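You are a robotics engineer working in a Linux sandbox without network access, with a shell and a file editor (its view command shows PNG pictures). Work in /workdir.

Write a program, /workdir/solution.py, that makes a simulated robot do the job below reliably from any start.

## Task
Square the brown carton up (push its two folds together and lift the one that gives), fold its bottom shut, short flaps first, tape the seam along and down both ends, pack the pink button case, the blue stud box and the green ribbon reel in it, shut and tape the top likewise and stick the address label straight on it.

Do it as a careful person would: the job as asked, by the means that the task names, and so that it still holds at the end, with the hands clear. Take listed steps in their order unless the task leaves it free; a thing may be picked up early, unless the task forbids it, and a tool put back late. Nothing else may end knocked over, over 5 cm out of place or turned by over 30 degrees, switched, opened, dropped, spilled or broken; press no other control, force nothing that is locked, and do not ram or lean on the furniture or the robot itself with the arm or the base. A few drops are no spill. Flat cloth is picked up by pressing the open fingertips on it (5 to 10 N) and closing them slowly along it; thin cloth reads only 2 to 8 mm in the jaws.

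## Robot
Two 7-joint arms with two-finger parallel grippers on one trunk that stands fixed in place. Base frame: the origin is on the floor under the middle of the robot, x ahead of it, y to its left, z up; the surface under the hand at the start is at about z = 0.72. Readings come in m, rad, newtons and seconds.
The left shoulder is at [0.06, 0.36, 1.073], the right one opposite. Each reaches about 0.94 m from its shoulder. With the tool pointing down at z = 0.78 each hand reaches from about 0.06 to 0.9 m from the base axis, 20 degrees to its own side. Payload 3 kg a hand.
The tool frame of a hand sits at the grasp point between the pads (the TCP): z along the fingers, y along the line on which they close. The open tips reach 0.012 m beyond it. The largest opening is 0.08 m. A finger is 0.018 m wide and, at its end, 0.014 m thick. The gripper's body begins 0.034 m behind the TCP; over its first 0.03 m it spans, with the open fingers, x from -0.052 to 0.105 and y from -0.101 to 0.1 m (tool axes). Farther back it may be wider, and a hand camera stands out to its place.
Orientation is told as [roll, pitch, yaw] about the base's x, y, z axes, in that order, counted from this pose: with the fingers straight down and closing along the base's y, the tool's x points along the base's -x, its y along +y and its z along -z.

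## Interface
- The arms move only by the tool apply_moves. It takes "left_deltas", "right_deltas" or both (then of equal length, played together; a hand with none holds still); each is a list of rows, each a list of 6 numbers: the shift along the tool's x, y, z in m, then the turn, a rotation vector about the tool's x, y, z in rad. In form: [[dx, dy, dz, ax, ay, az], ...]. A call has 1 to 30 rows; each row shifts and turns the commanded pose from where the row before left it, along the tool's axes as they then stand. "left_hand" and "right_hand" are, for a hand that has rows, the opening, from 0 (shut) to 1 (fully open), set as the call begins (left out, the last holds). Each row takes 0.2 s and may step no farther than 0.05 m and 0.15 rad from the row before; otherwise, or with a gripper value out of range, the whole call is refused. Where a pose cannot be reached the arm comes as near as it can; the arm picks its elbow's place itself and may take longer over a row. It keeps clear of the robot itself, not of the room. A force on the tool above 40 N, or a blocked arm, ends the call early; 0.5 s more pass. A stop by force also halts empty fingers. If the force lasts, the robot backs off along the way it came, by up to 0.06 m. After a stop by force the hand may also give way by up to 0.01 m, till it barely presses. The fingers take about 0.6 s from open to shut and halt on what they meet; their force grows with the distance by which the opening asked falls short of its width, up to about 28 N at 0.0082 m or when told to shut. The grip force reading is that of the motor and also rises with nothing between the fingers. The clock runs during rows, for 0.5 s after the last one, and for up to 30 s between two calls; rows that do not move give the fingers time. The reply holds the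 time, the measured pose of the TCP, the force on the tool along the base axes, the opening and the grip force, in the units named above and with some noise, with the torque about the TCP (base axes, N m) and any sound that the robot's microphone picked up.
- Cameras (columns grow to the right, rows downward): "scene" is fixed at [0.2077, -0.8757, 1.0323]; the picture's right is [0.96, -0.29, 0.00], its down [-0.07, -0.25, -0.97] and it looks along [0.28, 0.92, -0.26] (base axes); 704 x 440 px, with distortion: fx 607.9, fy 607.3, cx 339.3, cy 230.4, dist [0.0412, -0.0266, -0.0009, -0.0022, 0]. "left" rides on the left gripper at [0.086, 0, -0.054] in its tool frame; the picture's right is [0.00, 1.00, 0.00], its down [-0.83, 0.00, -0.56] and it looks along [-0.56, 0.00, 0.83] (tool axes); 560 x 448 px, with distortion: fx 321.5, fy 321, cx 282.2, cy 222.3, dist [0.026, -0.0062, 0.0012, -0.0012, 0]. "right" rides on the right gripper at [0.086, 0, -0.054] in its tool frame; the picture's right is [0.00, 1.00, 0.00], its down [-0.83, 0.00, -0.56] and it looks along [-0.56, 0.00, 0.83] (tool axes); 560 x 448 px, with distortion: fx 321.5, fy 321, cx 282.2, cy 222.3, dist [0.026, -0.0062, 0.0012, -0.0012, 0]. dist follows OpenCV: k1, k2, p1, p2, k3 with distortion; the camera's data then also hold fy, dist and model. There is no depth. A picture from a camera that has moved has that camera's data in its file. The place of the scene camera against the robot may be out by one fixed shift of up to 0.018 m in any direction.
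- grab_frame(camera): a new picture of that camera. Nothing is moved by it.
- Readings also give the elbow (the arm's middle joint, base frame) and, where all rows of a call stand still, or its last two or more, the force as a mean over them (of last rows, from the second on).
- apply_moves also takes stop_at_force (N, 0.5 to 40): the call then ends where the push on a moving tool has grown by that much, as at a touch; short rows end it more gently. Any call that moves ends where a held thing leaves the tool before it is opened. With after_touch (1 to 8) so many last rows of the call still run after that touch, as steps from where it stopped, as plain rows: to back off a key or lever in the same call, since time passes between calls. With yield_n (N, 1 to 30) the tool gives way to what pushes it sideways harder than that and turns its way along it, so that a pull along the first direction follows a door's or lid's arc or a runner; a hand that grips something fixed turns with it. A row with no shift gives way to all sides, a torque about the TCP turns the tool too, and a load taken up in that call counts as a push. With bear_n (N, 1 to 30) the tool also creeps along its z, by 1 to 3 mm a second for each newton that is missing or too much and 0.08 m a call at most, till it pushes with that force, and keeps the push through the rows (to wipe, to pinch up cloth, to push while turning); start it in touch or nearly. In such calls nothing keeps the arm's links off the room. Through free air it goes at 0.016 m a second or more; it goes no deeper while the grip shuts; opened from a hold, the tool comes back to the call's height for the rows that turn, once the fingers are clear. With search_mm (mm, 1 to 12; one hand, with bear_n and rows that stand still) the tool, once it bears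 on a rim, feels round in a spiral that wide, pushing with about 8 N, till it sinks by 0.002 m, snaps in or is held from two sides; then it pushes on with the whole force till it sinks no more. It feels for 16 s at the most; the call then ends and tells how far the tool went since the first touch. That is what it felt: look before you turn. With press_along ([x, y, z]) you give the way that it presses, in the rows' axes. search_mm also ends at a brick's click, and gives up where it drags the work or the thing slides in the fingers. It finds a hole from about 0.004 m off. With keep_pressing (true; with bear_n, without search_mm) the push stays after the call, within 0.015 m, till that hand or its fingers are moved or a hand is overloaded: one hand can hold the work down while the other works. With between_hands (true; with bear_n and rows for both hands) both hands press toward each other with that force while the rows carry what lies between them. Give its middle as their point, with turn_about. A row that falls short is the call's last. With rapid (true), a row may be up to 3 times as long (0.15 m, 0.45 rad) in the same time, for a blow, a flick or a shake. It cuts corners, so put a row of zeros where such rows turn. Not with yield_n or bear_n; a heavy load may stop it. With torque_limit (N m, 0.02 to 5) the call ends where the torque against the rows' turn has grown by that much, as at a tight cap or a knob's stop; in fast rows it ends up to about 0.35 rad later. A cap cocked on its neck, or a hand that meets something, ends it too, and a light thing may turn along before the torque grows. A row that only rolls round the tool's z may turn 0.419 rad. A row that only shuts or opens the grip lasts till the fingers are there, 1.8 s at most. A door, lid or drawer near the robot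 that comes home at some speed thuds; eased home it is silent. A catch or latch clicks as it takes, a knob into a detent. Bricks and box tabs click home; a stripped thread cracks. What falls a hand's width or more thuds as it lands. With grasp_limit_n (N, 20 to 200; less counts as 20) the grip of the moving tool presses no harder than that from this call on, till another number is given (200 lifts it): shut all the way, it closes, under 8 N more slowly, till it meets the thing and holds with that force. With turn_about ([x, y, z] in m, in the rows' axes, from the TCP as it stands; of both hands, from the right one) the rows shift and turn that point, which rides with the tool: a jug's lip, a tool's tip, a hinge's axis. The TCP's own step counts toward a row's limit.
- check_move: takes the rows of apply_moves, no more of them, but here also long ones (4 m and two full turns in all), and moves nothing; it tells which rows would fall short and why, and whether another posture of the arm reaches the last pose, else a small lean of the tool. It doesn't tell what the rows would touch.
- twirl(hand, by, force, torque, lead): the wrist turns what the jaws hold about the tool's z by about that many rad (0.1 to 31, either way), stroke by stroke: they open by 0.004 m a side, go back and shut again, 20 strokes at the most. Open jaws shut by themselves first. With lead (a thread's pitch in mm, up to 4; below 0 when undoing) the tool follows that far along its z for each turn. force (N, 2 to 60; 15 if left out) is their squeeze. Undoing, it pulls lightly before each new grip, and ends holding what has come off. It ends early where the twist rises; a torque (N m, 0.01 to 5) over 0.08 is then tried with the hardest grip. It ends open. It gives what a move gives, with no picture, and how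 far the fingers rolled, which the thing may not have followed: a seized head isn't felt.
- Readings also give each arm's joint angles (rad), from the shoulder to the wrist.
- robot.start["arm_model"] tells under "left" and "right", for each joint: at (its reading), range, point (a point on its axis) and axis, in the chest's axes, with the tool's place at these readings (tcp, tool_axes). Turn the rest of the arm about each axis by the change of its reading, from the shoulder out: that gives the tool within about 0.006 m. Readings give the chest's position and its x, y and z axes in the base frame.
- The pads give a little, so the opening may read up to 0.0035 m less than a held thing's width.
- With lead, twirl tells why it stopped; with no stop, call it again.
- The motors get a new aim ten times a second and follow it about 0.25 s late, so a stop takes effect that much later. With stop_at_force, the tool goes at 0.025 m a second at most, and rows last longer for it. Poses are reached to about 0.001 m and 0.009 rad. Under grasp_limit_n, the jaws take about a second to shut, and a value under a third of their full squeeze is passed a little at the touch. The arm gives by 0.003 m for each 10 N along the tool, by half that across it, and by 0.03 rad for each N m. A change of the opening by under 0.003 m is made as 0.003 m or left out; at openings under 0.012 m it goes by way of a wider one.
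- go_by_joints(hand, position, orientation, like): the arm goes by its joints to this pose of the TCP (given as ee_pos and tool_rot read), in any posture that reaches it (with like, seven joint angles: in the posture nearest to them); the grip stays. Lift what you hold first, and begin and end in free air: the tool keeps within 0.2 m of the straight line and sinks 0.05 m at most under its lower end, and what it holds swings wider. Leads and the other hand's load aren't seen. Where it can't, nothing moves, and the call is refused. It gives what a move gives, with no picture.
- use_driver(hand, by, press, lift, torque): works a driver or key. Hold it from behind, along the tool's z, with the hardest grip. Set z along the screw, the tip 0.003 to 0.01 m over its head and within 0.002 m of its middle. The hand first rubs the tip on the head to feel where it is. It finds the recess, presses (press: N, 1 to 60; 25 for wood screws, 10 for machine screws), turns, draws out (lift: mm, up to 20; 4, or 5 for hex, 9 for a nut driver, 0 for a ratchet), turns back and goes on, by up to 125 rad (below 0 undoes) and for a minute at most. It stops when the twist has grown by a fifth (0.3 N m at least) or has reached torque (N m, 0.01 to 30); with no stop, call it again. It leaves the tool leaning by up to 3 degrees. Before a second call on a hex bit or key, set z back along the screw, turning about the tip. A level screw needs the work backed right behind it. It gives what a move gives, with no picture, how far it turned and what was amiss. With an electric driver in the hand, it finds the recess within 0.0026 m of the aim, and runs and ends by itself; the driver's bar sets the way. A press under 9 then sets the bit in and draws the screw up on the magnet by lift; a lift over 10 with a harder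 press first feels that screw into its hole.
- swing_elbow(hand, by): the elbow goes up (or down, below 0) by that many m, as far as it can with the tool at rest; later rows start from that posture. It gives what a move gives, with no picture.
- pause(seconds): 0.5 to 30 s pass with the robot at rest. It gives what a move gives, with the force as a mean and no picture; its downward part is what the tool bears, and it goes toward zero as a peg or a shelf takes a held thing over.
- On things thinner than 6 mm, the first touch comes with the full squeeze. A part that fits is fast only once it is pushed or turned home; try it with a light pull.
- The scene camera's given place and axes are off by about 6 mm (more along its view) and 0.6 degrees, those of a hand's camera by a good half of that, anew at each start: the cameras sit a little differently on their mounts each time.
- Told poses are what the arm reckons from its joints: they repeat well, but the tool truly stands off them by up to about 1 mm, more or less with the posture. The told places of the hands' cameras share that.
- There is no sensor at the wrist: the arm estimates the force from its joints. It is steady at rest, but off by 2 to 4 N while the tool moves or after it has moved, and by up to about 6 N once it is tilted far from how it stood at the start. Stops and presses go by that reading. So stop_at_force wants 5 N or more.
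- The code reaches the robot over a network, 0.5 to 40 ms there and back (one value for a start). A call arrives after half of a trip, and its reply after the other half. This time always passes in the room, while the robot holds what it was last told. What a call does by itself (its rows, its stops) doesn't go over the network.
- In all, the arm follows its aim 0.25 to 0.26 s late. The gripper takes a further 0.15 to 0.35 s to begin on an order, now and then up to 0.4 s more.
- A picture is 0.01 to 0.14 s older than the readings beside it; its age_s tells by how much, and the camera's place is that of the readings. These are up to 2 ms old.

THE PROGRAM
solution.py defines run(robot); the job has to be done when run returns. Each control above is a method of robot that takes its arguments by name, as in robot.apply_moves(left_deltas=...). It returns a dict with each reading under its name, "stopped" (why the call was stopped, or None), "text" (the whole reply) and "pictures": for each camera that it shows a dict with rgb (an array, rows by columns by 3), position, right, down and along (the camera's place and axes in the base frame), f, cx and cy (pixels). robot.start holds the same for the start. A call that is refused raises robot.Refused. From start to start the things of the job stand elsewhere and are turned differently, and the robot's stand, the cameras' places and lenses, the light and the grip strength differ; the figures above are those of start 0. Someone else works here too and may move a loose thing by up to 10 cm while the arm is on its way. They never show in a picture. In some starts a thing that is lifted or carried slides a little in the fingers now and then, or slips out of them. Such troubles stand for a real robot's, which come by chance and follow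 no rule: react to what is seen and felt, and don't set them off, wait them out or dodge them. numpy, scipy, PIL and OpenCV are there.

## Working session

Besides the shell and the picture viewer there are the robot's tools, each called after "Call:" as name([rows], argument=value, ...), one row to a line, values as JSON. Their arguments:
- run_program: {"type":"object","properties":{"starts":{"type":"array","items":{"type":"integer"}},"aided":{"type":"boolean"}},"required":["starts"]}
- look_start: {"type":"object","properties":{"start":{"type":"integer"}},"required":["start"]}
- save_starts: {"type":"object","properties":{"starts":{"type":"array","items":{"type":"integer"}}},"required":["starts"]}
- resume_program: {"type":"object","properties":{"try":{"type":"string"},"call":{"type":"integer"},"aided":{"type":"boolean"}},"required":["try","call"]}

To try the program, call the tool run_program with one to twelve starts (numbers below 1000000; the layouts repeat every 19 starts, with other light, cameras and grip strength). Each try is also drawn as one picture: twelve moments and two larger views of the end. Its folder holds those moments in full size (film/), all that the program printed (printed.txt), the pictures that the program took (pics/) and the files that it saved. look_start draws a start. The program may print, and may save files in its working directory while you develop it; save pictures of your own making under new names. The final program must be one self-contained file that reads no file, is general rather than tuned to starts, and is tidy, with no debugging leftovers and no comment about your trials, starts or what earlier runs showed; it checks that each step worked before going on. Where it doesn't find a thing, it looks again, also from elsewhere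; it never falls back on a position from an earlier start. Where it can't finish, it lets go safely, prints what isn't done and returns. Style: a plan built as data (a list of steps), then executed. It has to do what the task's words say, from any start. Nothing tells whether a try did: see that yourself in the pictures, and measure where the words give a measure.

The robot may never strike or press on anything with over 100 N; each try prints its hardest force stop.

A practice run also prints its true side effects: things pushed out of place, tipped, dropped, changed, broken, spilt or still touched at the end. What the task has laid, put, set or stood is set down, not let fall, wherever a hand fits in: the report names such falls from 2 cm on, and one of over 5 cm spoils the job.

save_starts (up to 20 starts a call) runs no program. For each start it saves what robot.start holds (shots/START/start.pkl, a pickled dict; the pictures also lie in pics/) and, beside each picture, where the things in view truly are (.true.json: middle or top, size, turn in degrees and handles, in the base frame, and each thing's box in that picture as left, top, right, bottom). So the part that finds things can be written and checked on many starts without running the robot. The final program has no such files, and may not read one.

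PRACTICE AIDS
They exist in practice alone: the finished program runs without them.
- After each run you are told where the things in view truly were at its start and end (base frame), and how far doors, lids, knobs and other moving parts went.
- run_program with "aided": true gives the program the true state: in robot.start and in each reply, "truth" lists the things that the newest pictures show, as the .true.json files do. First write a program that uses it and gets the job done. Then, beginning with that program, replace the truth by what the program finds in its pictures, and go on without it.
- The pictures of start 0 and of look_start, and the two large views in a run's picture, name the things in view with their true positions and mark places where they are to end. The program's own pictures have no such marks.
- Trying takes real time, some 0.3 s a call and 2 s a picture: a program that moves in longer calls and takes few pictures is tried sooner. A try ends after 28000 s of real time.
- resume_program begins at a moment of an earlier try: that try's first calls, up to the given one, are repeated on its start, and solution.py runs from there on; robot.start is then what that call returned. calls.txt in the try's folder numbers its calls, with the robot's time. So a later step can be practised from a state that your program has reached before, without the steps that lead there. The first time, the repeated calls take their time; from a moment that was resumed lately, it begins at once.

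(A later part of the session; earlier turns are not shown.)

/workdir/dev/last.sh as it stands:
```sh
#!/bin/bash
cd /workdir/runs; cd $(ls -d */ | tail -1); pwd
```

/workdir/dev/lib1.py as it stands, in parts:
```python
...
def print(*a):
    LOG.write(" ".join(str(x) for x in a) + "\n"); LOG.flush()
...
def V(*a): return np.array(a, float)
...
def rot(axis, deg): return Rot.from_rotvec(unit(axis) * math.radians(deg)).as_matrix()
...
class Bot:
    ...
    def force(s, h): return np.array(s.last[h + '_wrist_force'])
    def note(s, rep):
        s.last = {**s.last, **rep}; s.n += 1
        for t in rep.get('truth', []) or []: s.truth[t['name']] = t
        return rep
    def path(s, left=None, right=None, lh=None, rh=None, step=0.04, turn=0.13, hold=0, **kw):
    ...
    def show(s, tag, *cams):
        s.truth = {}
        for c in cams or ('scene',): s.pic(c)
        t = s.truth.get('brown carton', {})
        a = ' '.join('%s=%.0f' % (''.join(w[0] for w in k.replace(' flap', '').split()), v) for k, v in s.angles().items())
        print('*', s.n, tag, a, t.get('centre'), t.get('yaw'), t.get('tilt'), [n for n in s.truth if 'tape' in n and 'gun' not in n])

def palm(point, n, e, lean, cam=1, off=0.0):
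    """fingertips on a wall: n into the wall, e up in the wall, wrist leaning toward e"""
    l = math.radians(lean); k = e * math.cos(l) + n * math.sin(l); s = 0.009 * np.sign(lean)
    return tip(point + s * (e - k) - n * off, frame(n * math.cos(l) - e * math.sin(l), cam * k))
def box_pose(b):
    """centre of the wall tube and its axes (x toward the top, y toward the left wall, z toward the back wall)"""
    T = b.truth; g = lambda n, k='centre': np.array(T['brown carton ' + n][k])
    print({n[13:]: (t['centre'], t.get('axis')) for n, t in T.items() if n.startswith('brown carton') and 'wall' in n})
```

```bash
cd /workdir/dev; cat e6.py; echo ------; cat e7.py; echo -----; cat e8.py; echo ----; cat kin.py; echo ----; cat cam.py; cat mont.py
```

```text
def run(robot):
    b = Bot(robot)
    c = V(0.363, -0.041, 0.72); Rc = rot(Z, 2.2)
    W = lambda a, u, z: c + Rc @ V(a, u, z)
    def L(u, z, tilt): return tip(W(0, u, z), Rc @ rot(X, -tilt) @ rpy(0, 0, -90), -0.009)
    def Rr(u, z, tilt): return tip(W(0, u, z), Rc @ rot(X, tilt) @ rpy(0, 0, -90), 0.009)
    def arc(a, r):
        t = math.radians(a); return Rr(-0.105 - r * math.cos(t), 0.0035 + r * math.sin(t), 20)
    b.path(left=[L(0.115, 0.15, 8), L(0.115, 0.02, 8)], right=[Rr(-0.256, 0.15, 20), Rr(-0.256, 0.02, 20)], lh=0.6, rh=0.6)
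    b.path(left=[L(0.115, 0.004, 8)], right=[Rr(-0.256, 0.0084, 20)], step=0.005, hold=1)
    b.path(left=[L(0.097, 0.002, 8)], right=[Rr(-0.237, 0.008, 20)], step=0.004, hold=1)
    b.path(left=[L(0.098, 0.003, 8), L(0.100, 0.003, 8), L(0.103, 0.004, 8), L(0.105, 0.004, 8)], right=[arc(5, 0.133), arc(10, 0.135), arc(20, 0.139), arc(30, 0.140)], step=0.004, hold=1)
    b.show(30, 'right')
    b.path(left=[L(0.104, 0.009, 22)], right=[arc(40, 0.140)], step=0.004, hold=1); b.show(40, 'right')
    for a in (55, 70):
        b.path(left=[L(0.106, 0.009, 22)], right=[arc(a, 0.140)], step=0.006, hold=1); b.show(a, 'right')
    for a in (80, 90, 100, 110):
        t = math.radians(a); sh = 0.078 * (math.cos(t) - math.cos(math.radians(76)))
        b.path(right=[Rr(-0.105 - 0.14 * math.cos(t) + sh, 0.0035 + 0.139 * math.sin(t), 20)], step=0.004, hold=1); b.show(a, 'right', 'scene')
        print(b.force('left'))
------
def run(robot):
    b = Bot(robot, (19, 62))
    c0 = V(0.364, -0.1035, 0.7935); R0c = rot(Z, 2.2)
    a, s, ph = 0, 0.02, 0
    def both(c, R, off):
        e = R @ rot(Y, ph) @ Z
        return [palm(c + R @ V(a, sg * 0.1085, s), -sg * R[:, 1], e, 20, 1, off) for sg in (1, -1)]
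    def seq(L): return dict(left=[x[0] for x in L], right=[x[1] for x in L])
    up = lambda d: V(0, 0, d)
    b.path(**seq([both(c0, R0c, 0.015)]))
    for off in (-0.002, -0.004, -0.007):
        b.path(**seq([both(c0, R0c, off)]), step=0.002, hold=1); b.show(off, 'left', 'right'); box_pose(b)
    for h in (0.01, 0.03):
        b.path(**seq([both(c0 + up(h), R0c, -0.007)]), step=0.003, hold=4); b.show(h, 'left', 'right', 'scene'); box_pose(b)
-----
def run(robot):
    b = Bot(robot); b.quiet = True
    top = 0.7325
    Rl = rpy(0, 0, 0)
    b.path(left=[tip(V(0.39, -0.0, 0.85), Rl)], right=[tip(V(0.385, -0.26, 0.85), rpy(0, 0, 0))], lh=0, rh=0.0)
    def test(h, name, p, R, x, g):
        b.path(**{h: [tip(p + Z * 0.01, R, x)], h[0] + 'h': g}, hold=4)
        b.path(**{h: [tip(p - Z * 0.006, R, x)]}, step=0.003, hold=2)
        out = []
        for d in (Y * 0.012, -Y * 0.012, Y * 0):
            b.path(**{h: [tip(p - Z * 0.006 + d, R, x)]}, step=0.004)
            out.append(b.force(h)); b.show(name, 'scene')
        print(name, np.array(out).round(1).tolist())
        b.path(**{h: [tip(p + Z * 0.01, R, x)]}, hold=1)
    test('left', 'leftwall flat', V(0.375, -0.01, 0.73), Rl, 0, 0)
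    test('left', 'leftwall edge', V(0.375, -0.01, 0.73), rot(X, -20) @ rpy(0, 0, -90), 0.009, 0.4)
    b.go('left', V(0.45, 0.15, 0.95))
    test('right', 'back +x', V(0.385, -0.17, 0.7325), rot(X, -20) @ rpy(0, 0, -90), 0.009, 0.4)
----
import pickle, math, numpy as np
from scipy.spatial.transform import Rotation as Rot
np.set_printoptions(precision=3, suppress=True, linewidth=160)
R0 = np.diag([-1.0, 1.0, -1.0])
def V(*a): return np.array(a, float)
def unit(v):
    v = np.asarray(v, float); return v / np.linalg.norm(v)
def rot(axis, deg): return Rot.from_rotvec(unit(axis) * math.radians(deg)).as_matrix()
def rpy(r, p, y): return Rot.from_euler('xyz', [r, p, y], degrees=True).as_matrix() @ R0
def frame(z, x):
    z = unit(z); x = unit(np.asarray(x, float) - z * np.dot(x, z))
    return np.column_stack([x, np.cross(z, x), z])
X, Y, Z = np.eye(3)
def rodr(a, t):
    K = np.array([[0, -a[2], a[1]], [a[2], 0, -a[0]], [-a[1], a[0], 0]])
    return np.eye(3) + math.sin(t) * K + (1 - math.cos(t)) * K @ K
class Arm:
    def __init__(s, m, chest=V(0, 0, 1.073)):
        s.at = np.array(m['at']); s.lim = np.array(m['range']); s.pt = np.array(m['point']) + chest
        s.ax = np.array([unit(a) for a in m['axis']]); s.tcp = np.array(m['tcp']) + chest; s.R = np.array(m['tool_axes']).T
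    def fk(s, q):
        R = np.eye(3); t = np.zeros(3); P = []; A = []
        for i in range(7):
            P.append(R @ s.pt[i] + t); A.append(R @ s.ax[i])
            Q = rodr(s.ax[i], q[i] - s.at[i]); t = t + R @ (s.pt[i] - Q @ s.pt[i]); R = R @ Q
        return R @ s.tcp + t, R @ s.R, np.array(P), np.array(A)
    def ik(s, p, R, q, it=60, center=0.0):
        q = np.array(q, float)
        for _ in range(it):
            c, C, P, A = s.fk(q)
            e = np.r_[p - c, 0.3 * Rot.from_matrix(R @ C.T).as_rotvec()]
            J = np.vstack([np.cross(A, c - P).T, 0.3 * A.T])
            Ji = J.T @ np.linalg.inv(J @ J.T + 1e-4 * np.eye(6))
            d = Ji @ e
            if center:
                mid = s.lim.mean(1); half = (s.lim[:, 1] - s.lim[:, 0]) / 2; g = -((q - mid) / half) ** 5
                d = d + center * (g - Ji @ J @ g)
            elif np.linalg.norm(e) < 1e-4: break
            m = np.abs(d).max()
            q = np.clip(q + d * min(1, 0.3 / (m + 1e-9)), s.lim[:, 0], s.lim[:, 1])
        c, C, P, A = s.fk(q)
        return q, np.linalg.norm(np.r_[p - c, 0.3 * Rot.from_matrix(R @ C.T).as_rotvec()])
    def margin(s, q): return min((q - s.lim[:, 0]).min(), (s.lim[:, 1] - q).min())
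_m = pickle.load(open('/workdir/shots/8/start.pkl', 'rb'))['arm_model']
ARM = {h: Arm(_m[h]) for h in _m}
HOME = {'left': V(0.4, 0.1, 0.1, 2.4, 0, 0.8, 0.3), 'right': V(0.2, 0.1, 0.0, 2.4, 0, 0.8, 0.2)}
def track(h, poses, q=None, center=0.0, show=True):
    a = ARM[h]; q = HOME[h] if q is None else q; p, R = a.fk(q)[:2]; out = []
    for p2, R2 in poses:
        rv = Rot.from_matrix(R.T @ R2).as_rotvec(); n = int(max(np.linalg.norm(p2 - p) / 0.03, np.linalg.norm(rv) / 0.12)) + 1
        for k in range(1, n + 1): q, e = a.ik(p + (p2 - p) * k / n, R @ Rot.from_rotvec(rv * k / n).as_matrix(), q, it=15, center=center)
        p, R = p2, R2; P = a.fk(q)[2]; out.append((q, e))
        if show: print(h[0], p, 'q', np.round(q, 2), 'e %.4f m %.2f' % (e, a.margin(q)), 'elbow', P[3], 'wrist', P[5])
    return out
if __name__ == '__main__':
    a = ARM['right']; print(a.fk([0.391, 0.08, -0.302, 2.553, 1.662, 1.546, -0.19])[:2])
    print(ARM['left'].fk([0.321, 0.161, 0.363, 2.525, 1.442, 0.419, -2.246])[0])
    for cen in (0, 0.1):
      for h, sg in (('left', 1), ('right', -1)):
        for t in (50, 90):
            print(h, t, cen)
            ps = [(V(0.47, -0.2 + sg * 0.12, 0.87), rot(Y, ph) @ rot(X, -sg * t) @ rpy(0, 0, -90)) for ph in (0, 45, 90, 45, 0, -45, -90)]
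            track(h, ps, center=cen)
----
import json, cv2, numpy as np
def load(f):
    c=json.load(open(f.replace('.png','.json'))); c['rgb']=cv2.imread(f)[...,::-1].copy()
    for k in ('position','right','down','along','dist'): c[k]=np.array(c[k],float)
    return c
def project(c,P):
    d=np.asarray(P,float)-c['position']
    z=d@c['along']; x=d@c['right']/z; y=d@c['down']/z
    k1,k2,p1,p2,k3=c['dist']; r2=x*x+y*y; s=1+r2*(k1+r2*(k2+r2*k3))
    return np.stack([c['f']*(x*s+2*p1*x*y+p2*(r2+2*x*x))+c['cx'],c['fy']*(y*s+p1*(r2+2*y*y)+2*p2*x*y)+c['cy']],-1)
def ray(c,uv):
    K=np.array([[c['f'],0,c['cx']],[0,c['fy'],c['cy']],[0,0,1]])
    q=cv2.undistortPoints(np.asarray(uv,float).reshape(-1,1,2),K,c['dist']).reshape(-1,2)
    return q[:,:1]*c['right']+q[:,1:]*c['down']+c['along']
def onz(c,uv,z):
    r=ray(c,uv); return c['position']+r*((z-c['position'][2])/r[:,2:])
def tri(cs,uvs):
    A=np.zeros((3,3));b=np.zeros(3)
    for c,uv in zip(cs,uvs):
        r=ray(c,uv)[0]; r/=np.linalg.norm(r); M=np.eye(3)-np.outer(r,r); A+=M; b+=M@c['position']
    return np.linalg.solve(A,b)
def rect(c,o,u,v,w,h,res,grid=0.01):
    U,W=np.meshgrid(np.arange(int(w/res))*res,np.arange(int(h/res))*res)
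    P=np.array(o)+U[...,None]*np.array(u)+W[...,None]*np.array(v)
    m=project(c,P).astype(np.float32)
    im=cv2.remap(c['rgb'][...,::-1].copy(),m[...,0],m[...,1],cv2.INTER_CUBIC)
    if grid:
        g=int(round(grid/res)); im[::g,::3]=(0,255,255); im[::3,::g]=(0,255,255)
    return im
import sys,cv2,numpy as np
# mont.py out cols scale files...
out,cols,sc=sys.argv[1],int(sys.argv[2]),float(sys.argv[3])
ims=[]
for f in sys.argv[4:]:
    im=cv2.imread(f); im=cv2.resize(im,None,fx=sc,fy=sc,interpolation=cv2.INTER_CUBIC if sc>1 else cv2.INTER_AREA)
    cv2.putText(im,f.split('/')[-1],(4,14),0,0.5,(0,255,255),1); ims.append(im)
h=max(i.shape[0] for i in ims); w=max(i.shape[1] for i in ims)
n=-(-len(ims)//cols)
M=np.zeros((n*h,cols*w,3),np.uint8)
for k,i in enumerate(ims): M[k//cols*h:k//cols*h+i.shape[0],k%cols*w:k%cols*w+i.shape[1]]=i
cv2.imwrite(out,M)
```

View /workdir/start0/pics/000_scene.png

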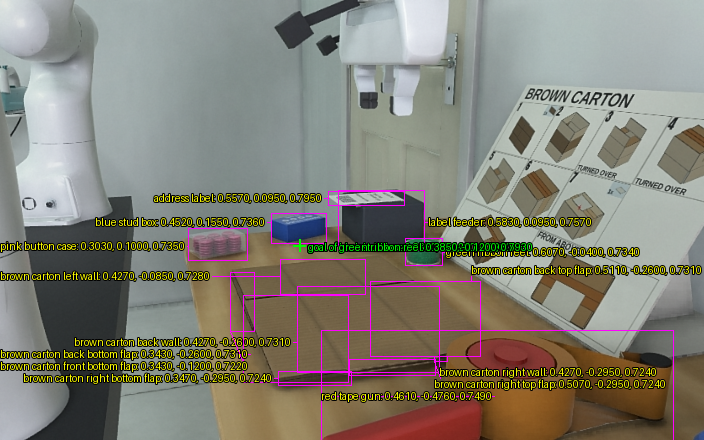

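```bash
cd /workdir; ls runs/017_start8/pics | tail -20; cat runs/017_start8/calls.txt | tail -30; ls pics; cat runs/020_start8/log.txt | cut -c1-400
```

```text
059_right.json
059_right.png
060_scene.json
060_scene.png
062_right.json
062_right.png
063_scene.json
063_scene.png
065_right.json
065_right.png
066_scene.json
066_scene.png
068_right.json
068_right.png
069_scene.json
069_scene.png
072_right.json
072_right.png
073_scene.json
073_scene.png
30 33.4 s grab_frame
31 35.7 s apply_moves
32 35.7 s grab_frame
33 35.8 s grab_frame
34 38.5 s apply_moves
35 38.5 s grab_frame
36 38.5 s grab_frame
37 43.2 s apply_moves
38 43.2 s grab_frame
39 43.2 s grab_frame
40 44.2 s apply_moves
41 44.2 s grab_frame
42 44.2 s grab_frame
43 50.0 s go_by_joints
44 51.7 s apply_moves
45 53.0 s apply_moves
46 53.0 s grab_frame
47 53.0 s grab_frame
48 56.2 s apply_moves
49 56.2 s grab_frame
50 56.2 s grab_frame
51 58.9 s apply_moves
52 58.9 s grab_frame
53 58.9 s grab_frame
54 61.3 s apply_moves
55 61.3 s grab_frame
56 61.3 s grab_frame
57 67.2 s apply_moves
58 67.2 s grab_frame
59 67.2 s grab_frame
  [63] l p=0.344 0.021 0.819 e=0.7 0.8 -0.1 0.2d F=2.2 -1.7 -0.5 g=0.032
  [63] r p=0.356 -0.231 0.819 e=0.1 -0.8 -0.6 0.3d F=2.6 -1.5 2.4 g=0.032 q=-0.38 0.08 0.54 2.87 1.67 0.72 -0.01
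* 65 0.002 bb=0 bt=0 bw=94 fb=0 ft=0 lb=-0 lt=-0 lw=86 rb=-0 rw=86 [0.365, -0.099, 0.722] -88.0 0 []
{'right wall': ([0.369, -0.21, 0.793], [-1.0, -0.04, 0.0]), 'left wall': ([0.36, 0.003, 0.794], [-1.0, -0.04, 0.0]), 'back wall': ([0.365, -0.108, 0.865], [-1.0, -0.04, 0.0])}
  [66] l p=0.344 0.018 0.819 e=0.1 2.5 -0.4 0.3d F=-0.1 2.0 -0.2 g=0.032
  [66] r p=0.356 -0.228 0.819 e=0.4 -1.7 -0.4 0.4d F=0.5 -5.8 0.9 g=0.032 q=-0.38 0.08 0.55 2.87 1.68 0.72 -0.01
* 68 -0.002 bb=0 bt=0 bw=94 fb=0 ft=0 lb=-0 lt=-0 lw=86 rb=-0 rw=86 [0.364, -0.098, 0.722] -86.0 0 []
{'left wall': ([0.357, 0.004, 0.794], [-1.0, -0.06, 0.0]), 'right wall': ([0.371, -0.209, 0.793], [-1.0, -0.06, 0.0]), 'back wall': ([0.364, -0.106, 0.865], [-1.0, -0.06, 0.0])}
  [69] l p=0.343 0.012 0.819 e=-0.2 0.9 -0.3 0.2d F=2.1 -0.4 1.3 g=0.032
  [69] r p=0.356 -0.222 0.819 e=0.1 -0.4 -0.4 0.3d F=2.2 -2.7 1.9 g=0.032 q=-0.36 0.08 0.56 2.87 1.71 0.71 -0.01
* 71 -0.007 bb=0 bt=0 bw=114 fb=0 ft=0 lb=-0 lt=-0 lw=66 rb=-0 rw=66 [0.367, -0.087, 0.742] -84.0 11 []
{'right wall': ([0.378, -0.206, 0.833], [-1.0, -0.1, 0.0]), 'left wall': ([0.358, 0.002, 0.792], [-1.0, -0.1, 0.0]), 'back wall': ([0.369, -0.117, 0.883], [-1.0, -0.1, 0.0])}
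  [72] l p=0.344 0.012 0.823 e=0.4 1.0 -0.3 0.2d F=2.0 -0.9 0.9 g=0.032
  [72] r p=0.356 -0.221 0.823 e=0.2 0.0 -0.4 0.3d F=2.1 -2.8 -0.9 g=0.032 q=-0.36 0.06 0.56 2.87 1.70 0.72 0.01
* 75 0.004 bb=0 bt=0 bw=115 fb=0 ft=0 lb=-0 lt=-0 lw=65 rb=-0 rw=65 [0.367, -0.084, 0.742] -84.0 11 []
{'right wall': ([0.379, -0.205, 0.831], [-0.99, -0.1, 0.0]), 'left wall': ([0.358, 0.004, 0.792], [-0.99, -0.1, 0.0]), 'back wall': ([0.37, -0.116, 0.881], [-0.99, -0.1, 0.0])}
  [76] l p=0.344 0.012 0.829 e=0.7 0.9 -0.2 0.2d F=2.5 -0.3 0.9 g=0.032
  [76] r p=0.356 -0.222 0.829 e=0.0 -0.6 -0.3 0.3d F=1.8 -1.4 0.0 g=0.032 q=-0.36 0.03 0.56 2.88 1.68 0.74 0.04
* 79 0.01 bb=0 bt=0 bw=115 fb=0 ft=0 lb=-0 lt=-0 lw=65 rb=-0 [0.367, -0.081, 0.741] -84.0 10 []
{'left wall': ([0.358, 0.006, 0.792], [-0.99, -0.1, 0.0]), 'back wall': ([0.37, -0.116, 0.88], [-0.99, -0.1, 0.0])}
  [80] l p=0.344 0.012 0.839 e=0.5 1.1 -0.7 0.2d F=0.1 -0.1 -0.5 g=0.032
  [80] r p=0.356 -0.223 0.839 e=0.2 -1.1 -0.2 0.3d F=3.0 -1.2 0.3 g=0.032 q=-0.36 -0.03 0.56 2.90 1.66 0.76 0.09
* 83 0.02 bb=0 bt=0 bw=115 fb=0 ft=0 lb=-0 lt=-0 lw=65 rb=-0 [0.367, -0.077, 0.74] -84.0 10 []
{'left wall': ([0.357, 0.01, 0.792], [-0.99, -0.11, 0.0]), 'back wall': ([0.371, -0.113, 0.878], [-0.99, -0.11, 0.0])}
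  [84] l p=0.344 0.012 0.839 e=0.6 1.1 -0.7 0.2d F=0.1 0.0 -0.5 g=0.032
  [84] r p=0.356 -0.223 0.839 e=0.2 -1.1 -0.2 0.3d F=3.0 -1.3 0.3 g=0.032 q=-0.36 -0.03 0.56 2.90 1.66 0.76 0.09
* 87 0.02 bb=0 bt=0 bw=115 fb=0 ft=0 lb=-0 lt=-0 lw=65 rb=-0 [0.367, -0.077, 0.74] -84.0 10 []
{'left wall': ([0.357, 0.01, 0.792], [-0.99, -0.11, 0.0]), 'back wall': ([0.371, -0.113, 0.878], [-0.99, -0.11, 0.0])}
```

```bash
cd /workdir; ls -la pics/ ; ls runs/002_start6/pics runs/003_start6/pics | head -60; python3 dev/mont.py /tmp/m.png 2 1 runs/017_start8/pics/060_scene.png runs/017_start8/pics/059_right.png runs/019_start8/pics/$(ls runs/019_start8/pics | grep scene.png | tail -1) runs/020_start8/pics/$(ls runs/020_start8/pics | grep scene.png | tail -1)
```

```text
total 8
drwxr-xr-x 2 agent agent 4096 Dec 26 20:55 .
drwxr-xr-x 7 agent agent 4096 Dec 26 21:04 ..
runs/002_start6/pics:
000_left.json
000_left.png
000_right.json
000_right.png
000_scene.json
000_scene.png

runs/003_start6/pics:
000_left.json
000_left.png
000_right.json
000_right.png
000_scene.json
000_scene.png
003_right.json
003_right.png
005_right.json
005_right.png
008_right.json
008_right.png
010_right.json
010_right.png
013_right.json
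013_right.png
015_right.json
015_right.png
019_right.json
019_right.png
021_left.json
021_left.png
023_left.json
023_left.png
024_scene.json
024_scene.png
```

View /tmp/m.png

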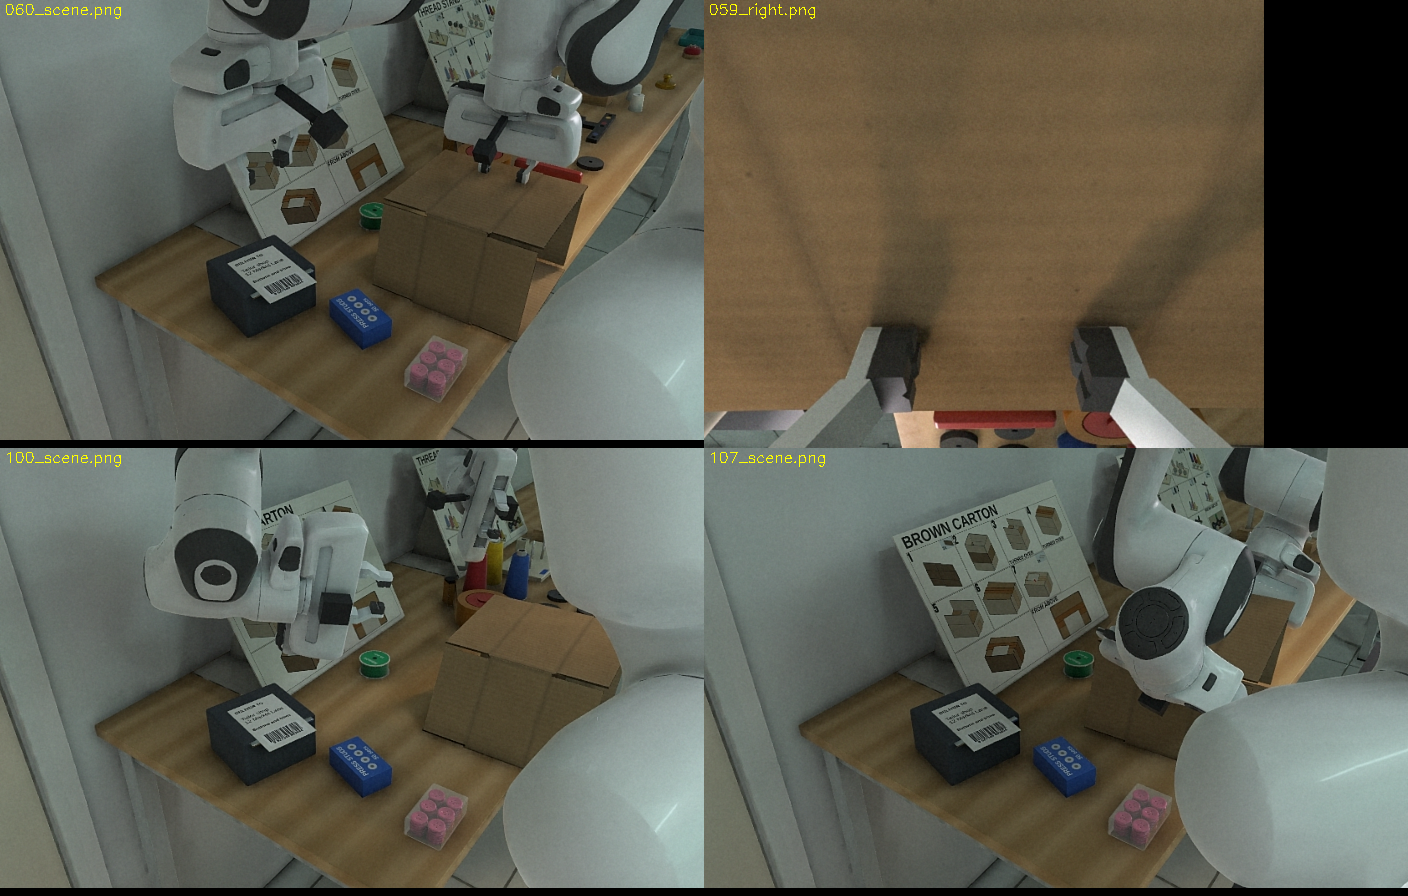

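```bash
cd /workdir/dev; cat > e9.py <<'E'
def run(robot):
    b = Bot(robot, (19, 62))
    c0 = V(0.364, -0.1035, 0.72 + 0.105); R0c = rot(Z, 2.2)
    def both(c, ph, off):
        R = R0c @ rot(Y, ph); e = R @ rot(Y, -45) @ Z
        return [palm(c + R @ V(0, sg * 0.1085, 0), -sg * R[:, 1], e, 20, 1, off) for sg in (1, -1)]
    def seq(L): return dict(left=[x[0] for x in L], right=[x[1] for x in L])
    up = lambda d: V(0, 0, d)
    b.path(**seq([both(c0 + up(0.03), 45, 0.03), both(c0 + up(0.03), 0, 0.03), both(c0, 0, 0.015)]), lh=0.6, rh=0.6)
    for off in (-0.001, -0.004, -0.007):
        b.path(**seq([both(c0, 0, off)]), step=0.002, hold=1); b.show(off, 'left', 'right', 'scene')
    for h in (0.02, 0.07):
        b.path(**seq([both(c0 + up(h), 0, -0.007)]), step=0.01, hold=2); b.show(h, 'left', 'right', 'scene')
    for ph in (45, 90):
        b.path(**seq([both(c0 + up(0.07) + X * ph / 900, ph - d, -0.007) for d in (40, 35, 30, 25, 20, 15, 10, 5, 0)]), hold=2); b.show(ph, 'left', 'right', 'scene')
E
cat lib1.py e9.py > ../solution.py
```

```text
(no output)
```

Call:
resume_program(try="019_start8", call=62, aided=true)

```text
start 8: the program ran to its end; ended at 90 s after 29 calls; force stops 0; side effects: none; picture: runs/024_start8/film.png
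truly, at the start (base frame, m): brown carton middle [0.363, -0.041, 0.722], turned -88.0 degrees; pink button case middle [0.306, 0.15, 0.735], turned 86.0 degrees; brown carton inside top [0.321, -0.042, 0.793], turned -88.0 degrees; blue stud box middle [0.434, 0.137, 0.736], turned -11.0 degrees; green ribbon reel middle [0.577, -0.101, 0.734], turned -7.0 degrees; address label middle [0.553, 0.198, 0.795], turned -106.0 degrees; label feeder middle [0.578, 0.191, 0.757], turned -106.0 degrees; brown carton back top flap middle [0.452, -0.177, 0.731], turned to 0.0 degrees (shut 90.0, open 0.0); leaflet middle [0.743, -0.11, 0.853], turned -90.0 degrees; brown carton back wall middle [0.368, -0.181, 0.731], turned to 178.0 degrees (shut 90.0, open 0.0); brown carton front top flap middle [0.447, -0.038, 0.722], turned to 0.0 degrees (shut 90.0, open 0.0); brown carton left top flap middle [0.441, -0.003, 0.728], turned to 0.0 degrees (shut 90.0, open 0.0); red tape gun middle [0.467, -0.401, 0.749], turned 3.0 degrees; brown carton left wall middle [0.362, -0.006, 0.728], turned to 2.0 degrees (shut 90.0, open 0.0); brown carton back bottom flap middle [0.285, -0.184, 0.731], turned to 0.0 degrees (shut 90.0, open 0.0); brown carton front bottom flap middle [0.279, -0.044, 0.722], turned to 0.0 degrees (shut 90.0, open 0.0)
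truly, at the end (base frame, m): brown carton middle [0.406, -0.058, 0.722], turned -64.0 degrees; pink button case middle [0.301, 0.167, 0.735], turned 93.0 degrees; blue stud box middle [0.436, 0.146, 0.736], turned -21.0 degrees; green ribbon reel middle [0.588, -0.095, 0.734], turned -7.0 degrees; address label middle [0.553, 0.198, 0.795], turned -106.0 degrees; brown carton back top flap middle [0.501, -0.063, 0.858], turned to 0.0 degrees (shut 90.0, open 0.0); brown carton left top flap middle [0.442, 0.052, 0.79], turned to -0.0 degrees (shut 90.0, open 0.0); brown carton right wall middle [0.462, -0.175, 0.789], turned to 71.0 degrees (shut 90.0, open 0.0); brown carton back wall middle [0.426, -0.099, 0.858], turned to 109.0 degrees (shut 90.0, open 0.0); brown carton right bottom flap middle [0.39, -0.209, 0.789], turned to 0.5 degrees (shut 90.0, open 0.0); brown carton left wall middle [0.37, 0.018, 0.79], turned to 71.0 degrees (shut 90.0, open 0.0); brown carton right top flap middle [0.534, -0.14, 0.789], turned to -0.0 degrees (shut 90.0, open 0.0); brown carton back bottom flap middle [0.35, -0.135, 0.858], turned to 0.1 degrees (shut 90.0, open 0.0); brown carton front top flap middle [0.482, -0.022, 0.723], turned to 1.2 degrees (shut 90.0, open 0.0); brown carton left bottom flap middle [0.298, -0.017, 0.79], turned to -0.0 degrees (shut 90.0, open 0.0); red tape gun middle [0.467, -0.401, 0.749], turned 3.0 degrees
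truly, parts that move: brown carton back top flap turns from 90 (shut) to 0 (open) degrees: 0 at the start, 0 to 0 on the way, 0 at the end; brown carton back wall turns from 90 (shut) to 0 (open) degrees: 178 at the start, 90.6 to 178 on the way, 109 at the end; brown carton front top flap turns from 90 (shut) to 0 (open) degrees: 0 at the start, 0 to 1.4 on the way, 1.2 at the end; brown carton left top flap turns from 90 (shut) to 0 (open) degrees: 0 at the start, 0 to 0 on the way, -0 at the end; brown carton left wall turns from 90 (shut) to 0 (open) degrees: 2 at the start, 2 to 89.4 on the way, 71 at the end; brown carton back bottom flap turns from 90 (shut) to 0 (open) degrees: 0 at the start, 0 to 0.1 on the way, 0.1 at the end; brown carton front bottom flap turns from 90 (shut) to 0 (open) degrees: 0 at the start, 0 to 1 on the way, 1 at the end; brown carton right wall turns from 90 (shut) to 0 (open) degrees: 86.3 at the start, 63.6 to 89.4 on the way, 71 at the end
```

```bash
cd /workdir; cat $(bash dev/last.sh)/log.txt
```

```text
  [63] l p=0.356 0.034 0.828 e=0.7 0.3 -0.2 0.3d F=4.2 -4.4 2.5 g=0.048
  [63] r p=0.366 -0.241 0.828 e=-0.0 0.1 -0.8 0.2d F=2.8 0.6 3.1 g=0.048
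  [64] l p=0.356 0.020 0.828 e=0.3 1.6 -0.3 0.2d F=3.7 1.8 2.8 g=0.048
  [64] r p=0.365 -0.226 0.828 e=0.1 -1.0 -0.3 0.2d F=2.4 -3.7 3.2 g=0.0484
* 67 -0.001 bb=0 bt=0 bw=91 fb=0 ft=0 lb=-0 lt=-0 lw=89 rb=-0 rt=-0 rw=89 [0.365, -0.102, 0.722] -87.0 0 []
  [68] l p=0.356 0.020 0.828 e=0.2 4.6 -0.4 0.2d F=2.5 8.5 4.6 g=0.048
  [68] r p=0.366 -0.226 0.828 e=0.4 -3.8 -0.3 0.3d F=2.7 -10.9 3.0 g=0.0484
* 71 -0.004 bb=0 bt=0 bw=91 fb=0 ft=0 lb=-0 lt=-0 lw=89 rb=-0 rt=-0 rw=89 [0.365, -0.102, 0.722] -87.0 0 []
  [72] l p=0.356 0.019 0.828 e=0.1 7.4 -0.4 0.2d F=3.0 14.6 6.0 g=0.048
  [72] r p=0.366 -0.226 0.828 e=0.7 -6.7 -0.3 0.3d F=3.3 -17.3 2.6 g=0.0484
* 75 -0.007 bb=0 bt=0 bw=91 fb=0 ft=0 lb=-0 lt=-0 lw=89 rb=-0 rt=-0 rw=89 [0.365, -0.102, 0.722] -87.0 0 []
  [76] l p=0.357 0.020 0.846 e=0.3 8.0 -1.9 0.4d F=1.7 13.9 -1.3 g=0.048
  [76] r p=0.366 -0.226 0.848 e=0.5 -6.1 -0.6 0.3d F=3.0 -16.8 1.9 g=0.0484
* 79 0.02 bb=0 bt=0 bw=91 fb=0 ft=0 lb=-0 lt=-0 lw=89 rb=-0 rt=-0 rw=89 [0.365, -0.102, 0.741] -88.0 0 []
  [80] l p=0.357 0.020 0.897 e=0.3 7.7 -1.6 0.3d F=1.2 15.9 0.1 g=0.048
  [80] r p=0.366 -0.226 0.898 e=0.7 -6.5 -0.4 0.4d F=2.0 -18.5 2.3 g=0.048 q=-0.62 0.01 0.47 2.91 1.58 1.31 -0.58
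* 83 0.07 bb=0 bt=0 bw=91 fb=0 ft=0 lb=-0 lt=-0 lw=89 rb=-0 rt=-0 rw=89 [0.365, -0.102, 0.791] -87.0 0 []
  [84] l p=0.410 0.013 0.900 e=0.4 0.7 0.1 0.3d F=3.4 -1.7 -0.1 g=0.048
  [84] r p=0.419 -0.219 0.899 e=0.4 0.3 -0.6 0.2d F=3.0 0.5 0.5 g=0.048
* 87 45 bb=0 bt=0 bw=116 fb=0 ft=1 lb=-0 lt=-0 lw=64 rb=0 rt=-0 rw=64 [0.366, -0.071, 0.782] -76.0 25 []
  [88] l p=0.463 0.012 0.898 e=0.5 -0.2 0.2 0.3d F=1.3 -2.8 -0.1 g=0.048
  [88] r p=0.472 -0.218 0.898 e=0.7 0.9 -0.1 0.2d F=2.4 2.8 3.2 g=0.048
* 91 90 bb=0 bt=0 bw=109 fb=1 ft=1 lb=-0 lt=-0 lw=71 rb=0 rt=-0 rw=71 [0.406, -0.058, 0.722] -64.0 0 []
```

```bash
cd /workdir/dev; cat > e9.py <<'E'
def run(robot):
    b = Bot(robot, (24, 83))
    c0 = V(0.364, -0.1035, 0.72 + 0.105); R0c = rot(Z, 2.2)
    def both(c, ph, off):
        R = R0c @ rot(Y, ph); e = R @ rot(Y, -45) @ Z
        return [palm(c + R @ V(0, sg * 0.1085, 0), -sg * R[:, 1], e, 20, 1, off) for sg in (1, -1)]
    def seq(L): return dict(left=[x[0] for x in L], right=[x[1] for x in L])
    up = lambda d: V(0, 0, d)
    for ph in (5, 15, 30, 45, 60, 90):
        b.path(**seq([both(c0 + up(0.07) + X * ph / 1000, ph, -0.007)]), turn=0.05, hold=1); b.show(ph, 'left', 'right', 'scene'); box_pose(b)
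E
cat lib1.py e9.py > ../solution.py
```

```text
(no output)
```

Call:
resume_program(try="024_start8", call=83, aided=true)

```text
start 8: the program ran to its end; ended at 96 s after 24 calls; force stops 0; side effects: none; picture: runs/025_start8/film.png
truly, at the start (base frame, m): brown carton middle [0.363, -0.041, 0.722], turned -88.0 degrees; pink button case middle [0.306, 0.15, 0.735], turned 86.0 degrees; brown carton inside top [0.321, -0.042, 0.793], turned -88.0 degrees; blue stud box middle [0.434, 0.137, 0.736], turned -11.0 degrees; green ribbon reel middle [0.577, -0.101, 0.734], turned -7.0 degrees; address label middle [0.553, 0.198, 0.795], turned -106.0 degrees; label feeder middle [0.578, 0.191, 0.757], turned -106.0 degrees; brown carton back top flap middle [0.452, -0.177, 0.731], turned to 0.0 degrees (shut 90.0, open 0.0); leaflet middle [0.743, -0.11, 0.853], turned -90.0 degrees; brown carton back wall middle [0.368, -0.181, 0.731], turned to 178.0 degrees (shut 90.0, open 0.0); brown carton front top flap middle [0.447, -0.038, 0.722], turned to 0.0 degrees (shut 90.0, open 0.0); brown carton left top flap middle [0.441, -0.003, 0.728], turned to 0.0 degrees (shut 90.0, open 0.0); red tape gun middle [0.467, -0.401, 0.749], turned 3.0 degrees; brown carton left wall middle [0.362, -0.006, 0.728], turned to 2.0 degrees (shut 90.0, open 0.0); brown carton back bottom flap middle [0.285, -0.184, 0.731], turned to 0.0 degrees (shut 90.0, open 0.0); brown carton front bottom flap middle [0.279, -0.044, 0.722], turned to 0.0 degrees (shut 90.0, open 0.0)
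truly, at the end (base frame, m): brown carton middle [0.389, -0.066, 0.722], turned -59.0 degrees; pink button case middle [0.301, 0.167, 0.735], turned 93.0 degrees; blue stud box middle [0.436, 0.146, 0.736], turned -21.0 degrees; green ribbon reel middle [0.577, -0.101, 0.734], turned -7.0 degrees; address label middle [0.553, 0.198, 0.795], turned -106.0 degrees; brown carton back top flap middle [0.484, -0.062, 0.858], turned to 0.0 degrees (shut 90.0, open 0.0); brown carton right wall middle [0.455, -0.177, 0.789], turned to 71.3 degrees (shut 90.0, open 0.0); brown carton left top flap middle [0.415, 0.048, 0.791], turned to -0.0 degrees (shut 90.0, open 0.0); brown carton back wall middle [0.412, -0.104, 0.858], turned to 108.7 degrees (shut 90.0, open 0.0); brown carton right bottom flap middle [0.386, -0.218, 0.789], turned to 0.0 degrees (shut 90.0, open 0.0); brown carton back bottom flap middle [0.339, -0.147, 0.858], turned to 0.0 degrees (shut 90.0, open 0.0); brown carton right top flap middle [0.523, -0.136, 0.789], turned to -0.0 degrees (shut 90.0, open 0.0); brown carton left wall middle [0.346, 0.007, 0.791], turned to 71.3 degrees (shut 90.0, open 0.0); brown carton front top flap middle [0.461, -0.023, 0.723], turned to 1.3 degrees (shut 90.0, open 0.0); brown carton left bottom flap middle [0.277, -0.034, 0.791], turned to -0.0 degrees (shut 90.0, open 0.0); red tape gun middle [0.467, -0.401, 0.749], turned 3.0 degrees
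truly, parts that move: brown carton back top flap turns from 90 (shut) to 0 (open) degrees: 0 at the start, 0 to 0 on the way, 0 at the end; brown carton back wall turns from 90 (shut) to 0 (open) degrees: 178 at the start, 90.6 to 178 on the way, 108.7 at the end; brown carton front top flap turns from 90 (shut) to 0 (open) degrees: 0 at the start, 0 to 1.3 on the way, 1.3 at the end; brown carton left top flap turns from 90 (shut) to 0 (open) degrees: 0 at the start, 0 to 0 on the way, -0 at the end; brown carton left wall turns from 90 (shut) to 0 (open) degrees: 2 at the start, 2 to 89.4 on the way, 71.3 at the end; brown carton back bottom flap turns from 90 (shut) to 0 (open) degrees: 0 at the start, 0 to 0 on the way, 0 at the end; brown carton front bottom flap turns from 90 (shut) to 0 (open) degrees: 0 at the start, 0 to 1.1 on the way, 1.1 at the end; brown carton right wall turns from 90 (shut) to 0 (open) degrees: 86.3 at the start, 63.3 to 89.4 on the way, 71.3 at the end
```

```bash
cd /workdir; cat $(bash dev/last.sh)/log.txt
```

```text
  [84] l p=0.363 0.019 0.897 e=1.0 7.2 -1.5 0.4d F=0.2 14.6 1.0 g=0.048
  [84] r p=0.372 -0.226 0.899 e=1.4 -6.8 0.2 0.4d F=1.6 -17.1 4.3 g=0.048 q=-0.61 0.01 0.47 2.89 1.56 1.29 -0.47
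* 87 5 bb=0 bt=0 bw=91 fb=0 ft=0 lb=-0 lt=-0 lw=89 rb=-0 rt=-0 rw=89 [0.362, -0.102, 0.791] -87.0 5 []
{'left wall': ([0.363, 0.004, 0.862], [-1.0, -0.04, 0.09]), 'right wall': ([0.373, -0.209, 0.864], [-1.0, -0.04, 0.09]), 'back wall': ([0.374, -0.103, 0.935], [-1.0, -0.04, 0.09])}
  [88] l p=0.372 0.015 0.897 e=-0.5 2.3 -1.7 0.6d F=1.5 1.9 -0.4 g=0.0484
  [88] r p=0.382 -0.221 0.899 e=1.3 -1.1 -0.4 0.5d F=4.4 -5.3 1.8 g=0.0484 q=-0.59 0.03 0.48 2.84 1.52 1.26 -0.26
* 91 15 bb=0 bt=0 bw=112 fb=0 ft=1 lb=-0 lt=-0 lw=68 rb=-0 rt=-0 rw=68 [0.359, -0.089, 0.766] -84.0 18 []
{'right wall': ([0.382, -0.198, 0.863], [-0.98, -0.07, 0.16]), 'left wall': ([0.36, 0.007, 0.81], [-0.98, -0.07, 0.16]), 'back wall': ([0.383, -0.102, 0.907], [-0.98, -0.07, 0.16])}
  [92] l p=0.389 0.013 0.898 e=0.4 0.9 -1.0 0.3d F=3.7 -3.8 1.0 g=0.048
  [92] r p=0.398 -0.220 0.899 e=0.4 -0.3 -0.1 0.3d F=3.4 0.7 2.0 g=0.048
* 95 30 bb=0 bt=0 bw=115 fb=0 ft=1 lb=-0 lt=-0 lw=65 rb=-0 rt=-0 rw=65 [0.366, -0.074, 0.771] -77.0 19 []
{'right wall': ([0.411, -0.19, 0.856], [-0.95, -0.17, 0.27]), 'left wall': ([0.364, 0.015, 0.819], [-0.95, -0.17, 0.27]), 'back wall': ([0.409, -0.101, 0.905], [-0.95, -0.17, 0.27])}
  [96] l p=0.405 0.013 0.899 e=0.4 0.7 -0.3 0.4d F=2.8 -2.1 0.4 g=0.048
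  [96] r p=0.414 -0.219 0.899 e=1.0 -0.0 -0.6 0.2d F=2.6 0.3 3.0 g=0.048
* 99 45 bb=0 bt=0 bw=117 fb=0 ft=1 lb=-0 lt=-0 lw=63 rb=0 rt=-0 rw=63 [0.362, -0.064, 0.771] -79.0 20 []
{'right wall': ([0.407, -0.186, 0.85], [-0.94, -0.14, 0.31]), 'left wall': ([0.366, 0.021, 0.822], [-0.94, -0.14, 0.31]), 'back wall': ([0.41, -0.1, 0.901], [-0.94, -0.14, 0.31])}
  [100] l p=0.421 0.013 0.899 e=0.6 0.2 -0.1 0.5d F=2.4 -3.3 1.7 g=0.048
  [100] r p=0.430 -0.219 0.899 e=0.1 0.6 -0.4 0.1d F=2.6 2.9 1.1 g=0.048
* 103 60 bb=0 bt=0 bw=109 fb=1 ft=1 lb=-0 lt=-0 lw=71 rb=0 rt=-0 rw=71 [0.389, -0.066, 0.722] -59.0 0 []
{'right wall': ([0.455, -0.177, 0.789], [-0.86, -0.51, 0.0]), 'back wall': ([0.412, -0.104, 0.858], [-0.86, -0.51, 0.0]), 'left wall': ([0.346, 0.007, 0.791], [-0.86, -0.51, 0.0])}
  [104] l p=0.454 0.012 0.898 e=0.8 0.0 -0.5 0.5d F=2.1 -2.9 -0.8 g=0.048
  [104] r p=0.462 -0.219 0.898 e=0.5 0.3 -0.3 0.4d F=2.9 2.1 1.6 g=0.048
* 107 90 bb=0 bt=0 bw=109 ft=1 lb=-0 lt=-0 lw=71 rb=0 rt=-0 rw=71 [0.389, -0.066, 0.722] -59.0 0 []
{'right wall': ([0.455, -0.177, 0.789], [-0.86, -0.51, 0.0]), 'back wall': ([0.412, -0.104, 0.858], [-0.86, -0.51, 0.0]), 'left wall': ([0.346, 0.007, 0.791], [-0.86, -0.51, 0.0])}
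```

```bash
cd /workdir/dev; cat > e9.py <<'E'
def run(robot):
    b = Bot(robot, (24, 83))
    c0 = V(0.364, -0.1035, 0.72 + 0.105); R0c = rot(Z, 2.2)
    def both(c, ph, off):
        R = R0c @ rot(Y, ph); e = R @ rot(Y, -45) @ Z
        return [palm(c + R @ V(0, sg * 0.1085, 0), -sg * R[:, 1], e, 20, 1, off) for sg in (1, -1)]
    def seq(L): return dict(left=[x[0] for x in L], right=[x[1] for x in L])
    up = lambda d: V(0, 0, d)
    b.quiet = True
    def st(tag):
        print(tag, b.last['t'], b.force('left'), b.force('right'), b.last['left_wrist_torque'], b.last['right_wrist_torque']); return abs(b.force('left')[1]) > 7
    import builtins
    def mv(c, ph, **kw):
        q = globals()['print']; globals()['print'] = lambda *a: None
        b.path(**seq([both(c, ph, -0.007)]), **kw); globals()['print'] = q
    for i in range(4):
        b.note(robot.pause(seconds=5)); st('wait')
    for d in (0.02, 0.04, 0.08):
        mv(c0 + up(0.07) + X * d, 0, step=0.01, hold=1)
        if not st(('x', d)): return
    for ph in (2, 4, 6, 8, 10, 15, 20, 30, 45, 60, 90):
        mv(c0 + up(0.07) + X * 0.08, ph, turn=0.035, hold=1)
        if not st(('ph', ph)): return
    b.show(ph, 'left', 'right', 'scene')
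E
cat lib1.py e9.py > ../solution.py
```

```text
(no output)
```

Call:
resume_program(try="024_start8", call=83)

```text
start 8: the program ran to its end; ended at 116 s after 13 calls; force stops 0; side effects: carton right is still touched; carton left is still touched; carton right bottom is still touched; picture: runs/026_start8/film.png
truly, at the start (base frame, m): brown carton middle [0.363, -0.041, 0.722], turned -88.0 degrees; pink button case middle [0.306, 0.15, 0.735], turned 86.0 degrees; brown carton inside top [0.321, -0.042, 0.793], turned -88.0 degrees; blue stud box middle [0.434, 0.137, 0.736], turned -11.0 degrees; green ribbon reel middle [0.577, -0.101, 0.734], turned -7.0 degrees; address label middle [0.553, 0.198, 0.795], turned -106.0 degrees; label feeder middle [0.578, 0.191, 0.757], turned -106.0 degrees; brown carton back top flap middle [0.452, -0.177, 0.731], turned to 0.0 degrees (shut 90.0, open 0.0); leaflet middle [0.743, -0.11, 0.853], turned -90.0 degrees; brown carton back wall middle [0.368, -0.181, 0.731], turned to 178.0 degrees (shut 90.0, open 0.0); brown carton front top flap middle [0.447, -0.038, 0.722], turned to 0.0 degrees (shut 90.0, open 0.0); brown carton left top flap middle [0.441, -0.003, 0.728], turned to 0.0 degrees (shut 90.0, open 0.0); red tape gun middle [0.467, -0.401, 0.749], turned 3.0 degrees; brown carton left wall middle [0.362, -0.006, 0.728], turned to 2.0 degrees (shut 90.0, open 0.0); brown carton back bottom flap middle [0.285, -0.184, 0.731], turned to 0.0 degrees (shut 90.0, open 0.0); brown carton front bottom flap middle [0.279, -0.044, 0.722], turned to 0.0 degrees (shut 90.0, open 0.0)
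truly, at the end (base frame, m): brown carton middle [0.428, -0.081, 0.773], turned -75.0 degrees; pink button case middle [0.301, 0.167, 0.735], turned 93.0 degrees; blue stud box middle [0.436, 0.146, 0.736], turned -21.0 degrees; address label middle [0.553, 0.198, 0.795], turned -106.0 degrees; brown carton right wall middle [0.474, -0.191, 0.866], turned to 65.1 degrees (shut 90.0, open 0.0); brown carton right bottom flap middle [0.398, -0.206, 0.885], turned to 0.1 degrees (shut 90.0, open 0.0); brown carton left wall middle [0.421, 0.01, 0.817], turned to 65.1 degrees (shut 90.0, open 0.0); brown carton left bottom flap middle [0.345, -0.005, 0.837], turned to -0.0 degrees (shut 90.0, open 0.0); brown carton back wall middle [0.467, -0.1, 0.91], turned to 114.9 degrees (shut 90.0, open 0.0); brown carton left top flap middle [0.497, 0.025, 0.798], turned to -0.0 degrees (shut 90.0, open 0.0); brown carton right top flap middle [0.55, -0.176, 0.846], turned to -0.0 degrees (shut 90.0, open 0.0); brown carton back bottom flap middle [0.388, -0.116, 0.931], turned to 0.0 degrees (shut 90.0, open 0.0); brown carton back top flap middle [0.547, -0.084, 0.889], turned to 0.0 degrees (shut 90.0, open 0.0); brown carton front bottom flap middle [0.348, -0.097, 0.794], turned to 0.1 degrees (shut 90.0, open 0.0); brown carton front top flap middle [0.508, -0.065, 0.753], turned to 1.4 degrees (shut 90.0, open 0.0); red tape gun middle [0.467, -0.401, 0.749], turned 3.0 degrees
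truly, parts that move: brown carton back top flap turns from 90 (shut) to 0 (open) degrees: 0 at the start, 0 to 0 on the way, 0 at the end; brown carton back wall turns from 90 (shut) to 0 (open) degrees: 178 at the start, 90.6 to 178 on the way, 114.9 at the end; brown carton front top flap turns from 90 (shut) to 0 (open) degrees: 0 at the start, 0 to 1.4 on the way, 1.4 at the end; brown carton left top flap turns from 90 (shut) to 0 (open) degrees: 0 at the start, 0 to 0 on the way, -0 at the end; brown carton left wall turns from 90 (shut) to 0 (open) degrees: 2 at the start, 2 to 89.4 on the way, 65.1 at the end; brown carton back bottom flap turns from 90 (shut) to 0 (open) degrees: 0 at the start, 0 to 0 on the way, 0 at the end; brown carton front bottom flap turns from 90 (shut) to 0 (open) degrees: 0 at the start, 0 to 0.1 on the way, 0.1 at the end; brown carton right wall turns from 90 (shut) to 0 (open) degrees: 89.2 at the start, 65.1 to 89.4 on the way, 65.1 at the end
```

```bash
cd /workdir; cat $(bash dev/last.sh)/log.txt
```

```text
wait 90.0 [ 1.1 16.   0. ] [  2.  -18.    2.8] [0.28, 0.28, -0.02] [-0.25, -0.2, 0.18]
wait 95.5 [ 1.1 16.  -0.1] [  2.  -18.1   2.7] [0.27, 0.28, -0.03] [-0.25, -0.21, 0.18]
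wait 101.0 [ 1.2 16.  -0.1] [  2.  -18.1   2.8] [0.27, 0.29, -0.04] [-0.26, -0.2, 0.18]
wait 106.5 [ 1.  16.1 -0.1] [  2.1 -18.2   2.8] [0.26, 0.29, -0.02] [-0.26, -0.21, 0.19]
('x', 0.02) 107.7 [ 2.2 14.  -0.4] [  3.1 -17.1   2.3] [0.22, 0.25, -0.25] [-0.37, -0.11, 0.26]
('x', 0.04) 108.8 [ 2.1 14.4  0.5] [  1.1 -15.2   2.3] [0.33, 0.16, -0.18] [-0.33, -0.32, 0.2]
('x', 0.08) 110.3 [ 3.  12.2 -0.7] [  3.7 -15.9   2.9] [0.34, 0.21, -0.18] [-0.26, -0.02, 0.37]
('ph', 2) 111.2 [ 2.1 11.9 -0.3] [  3.7 -15.2   3.8] [0.45, 0.05, -0.17] [-0.39, -0.03, 0.38]
('ph', 4) 112.1 [ 2.4 12.3  0. ] [  2.6 -16.    3.6] [0.4, 0.09, -0.22] [-0.28, -0.19, 0.15]
('ph', 6) 113.0 [ 3.7 14.1  2. ] [  4.1 -16.4   2. ] [0.62, 0.24, -0.39] [-0.23, -0.15, 0.29]
('ph', 8) 113.9 [ 2.4 13.9 -0.4] [  3.1 -14.6   2. ] [0.42, 0.22, -0.26] [-0.22, -0.22, 0.0]
('ph', 10) 114.8 [ 1.5 15.3  0.2] [  1.9 -16.4   1.8] [0.34, 0.19, -0.21] [-0.26, -0.16, 0.03]
('ph', 15) 116.1 [ 2.9 -0.9  0.8] [ 2.8 -0.9  2.2] [0.48, 0.25, -0.16] [-0.25, -0.17, 0.26]
```

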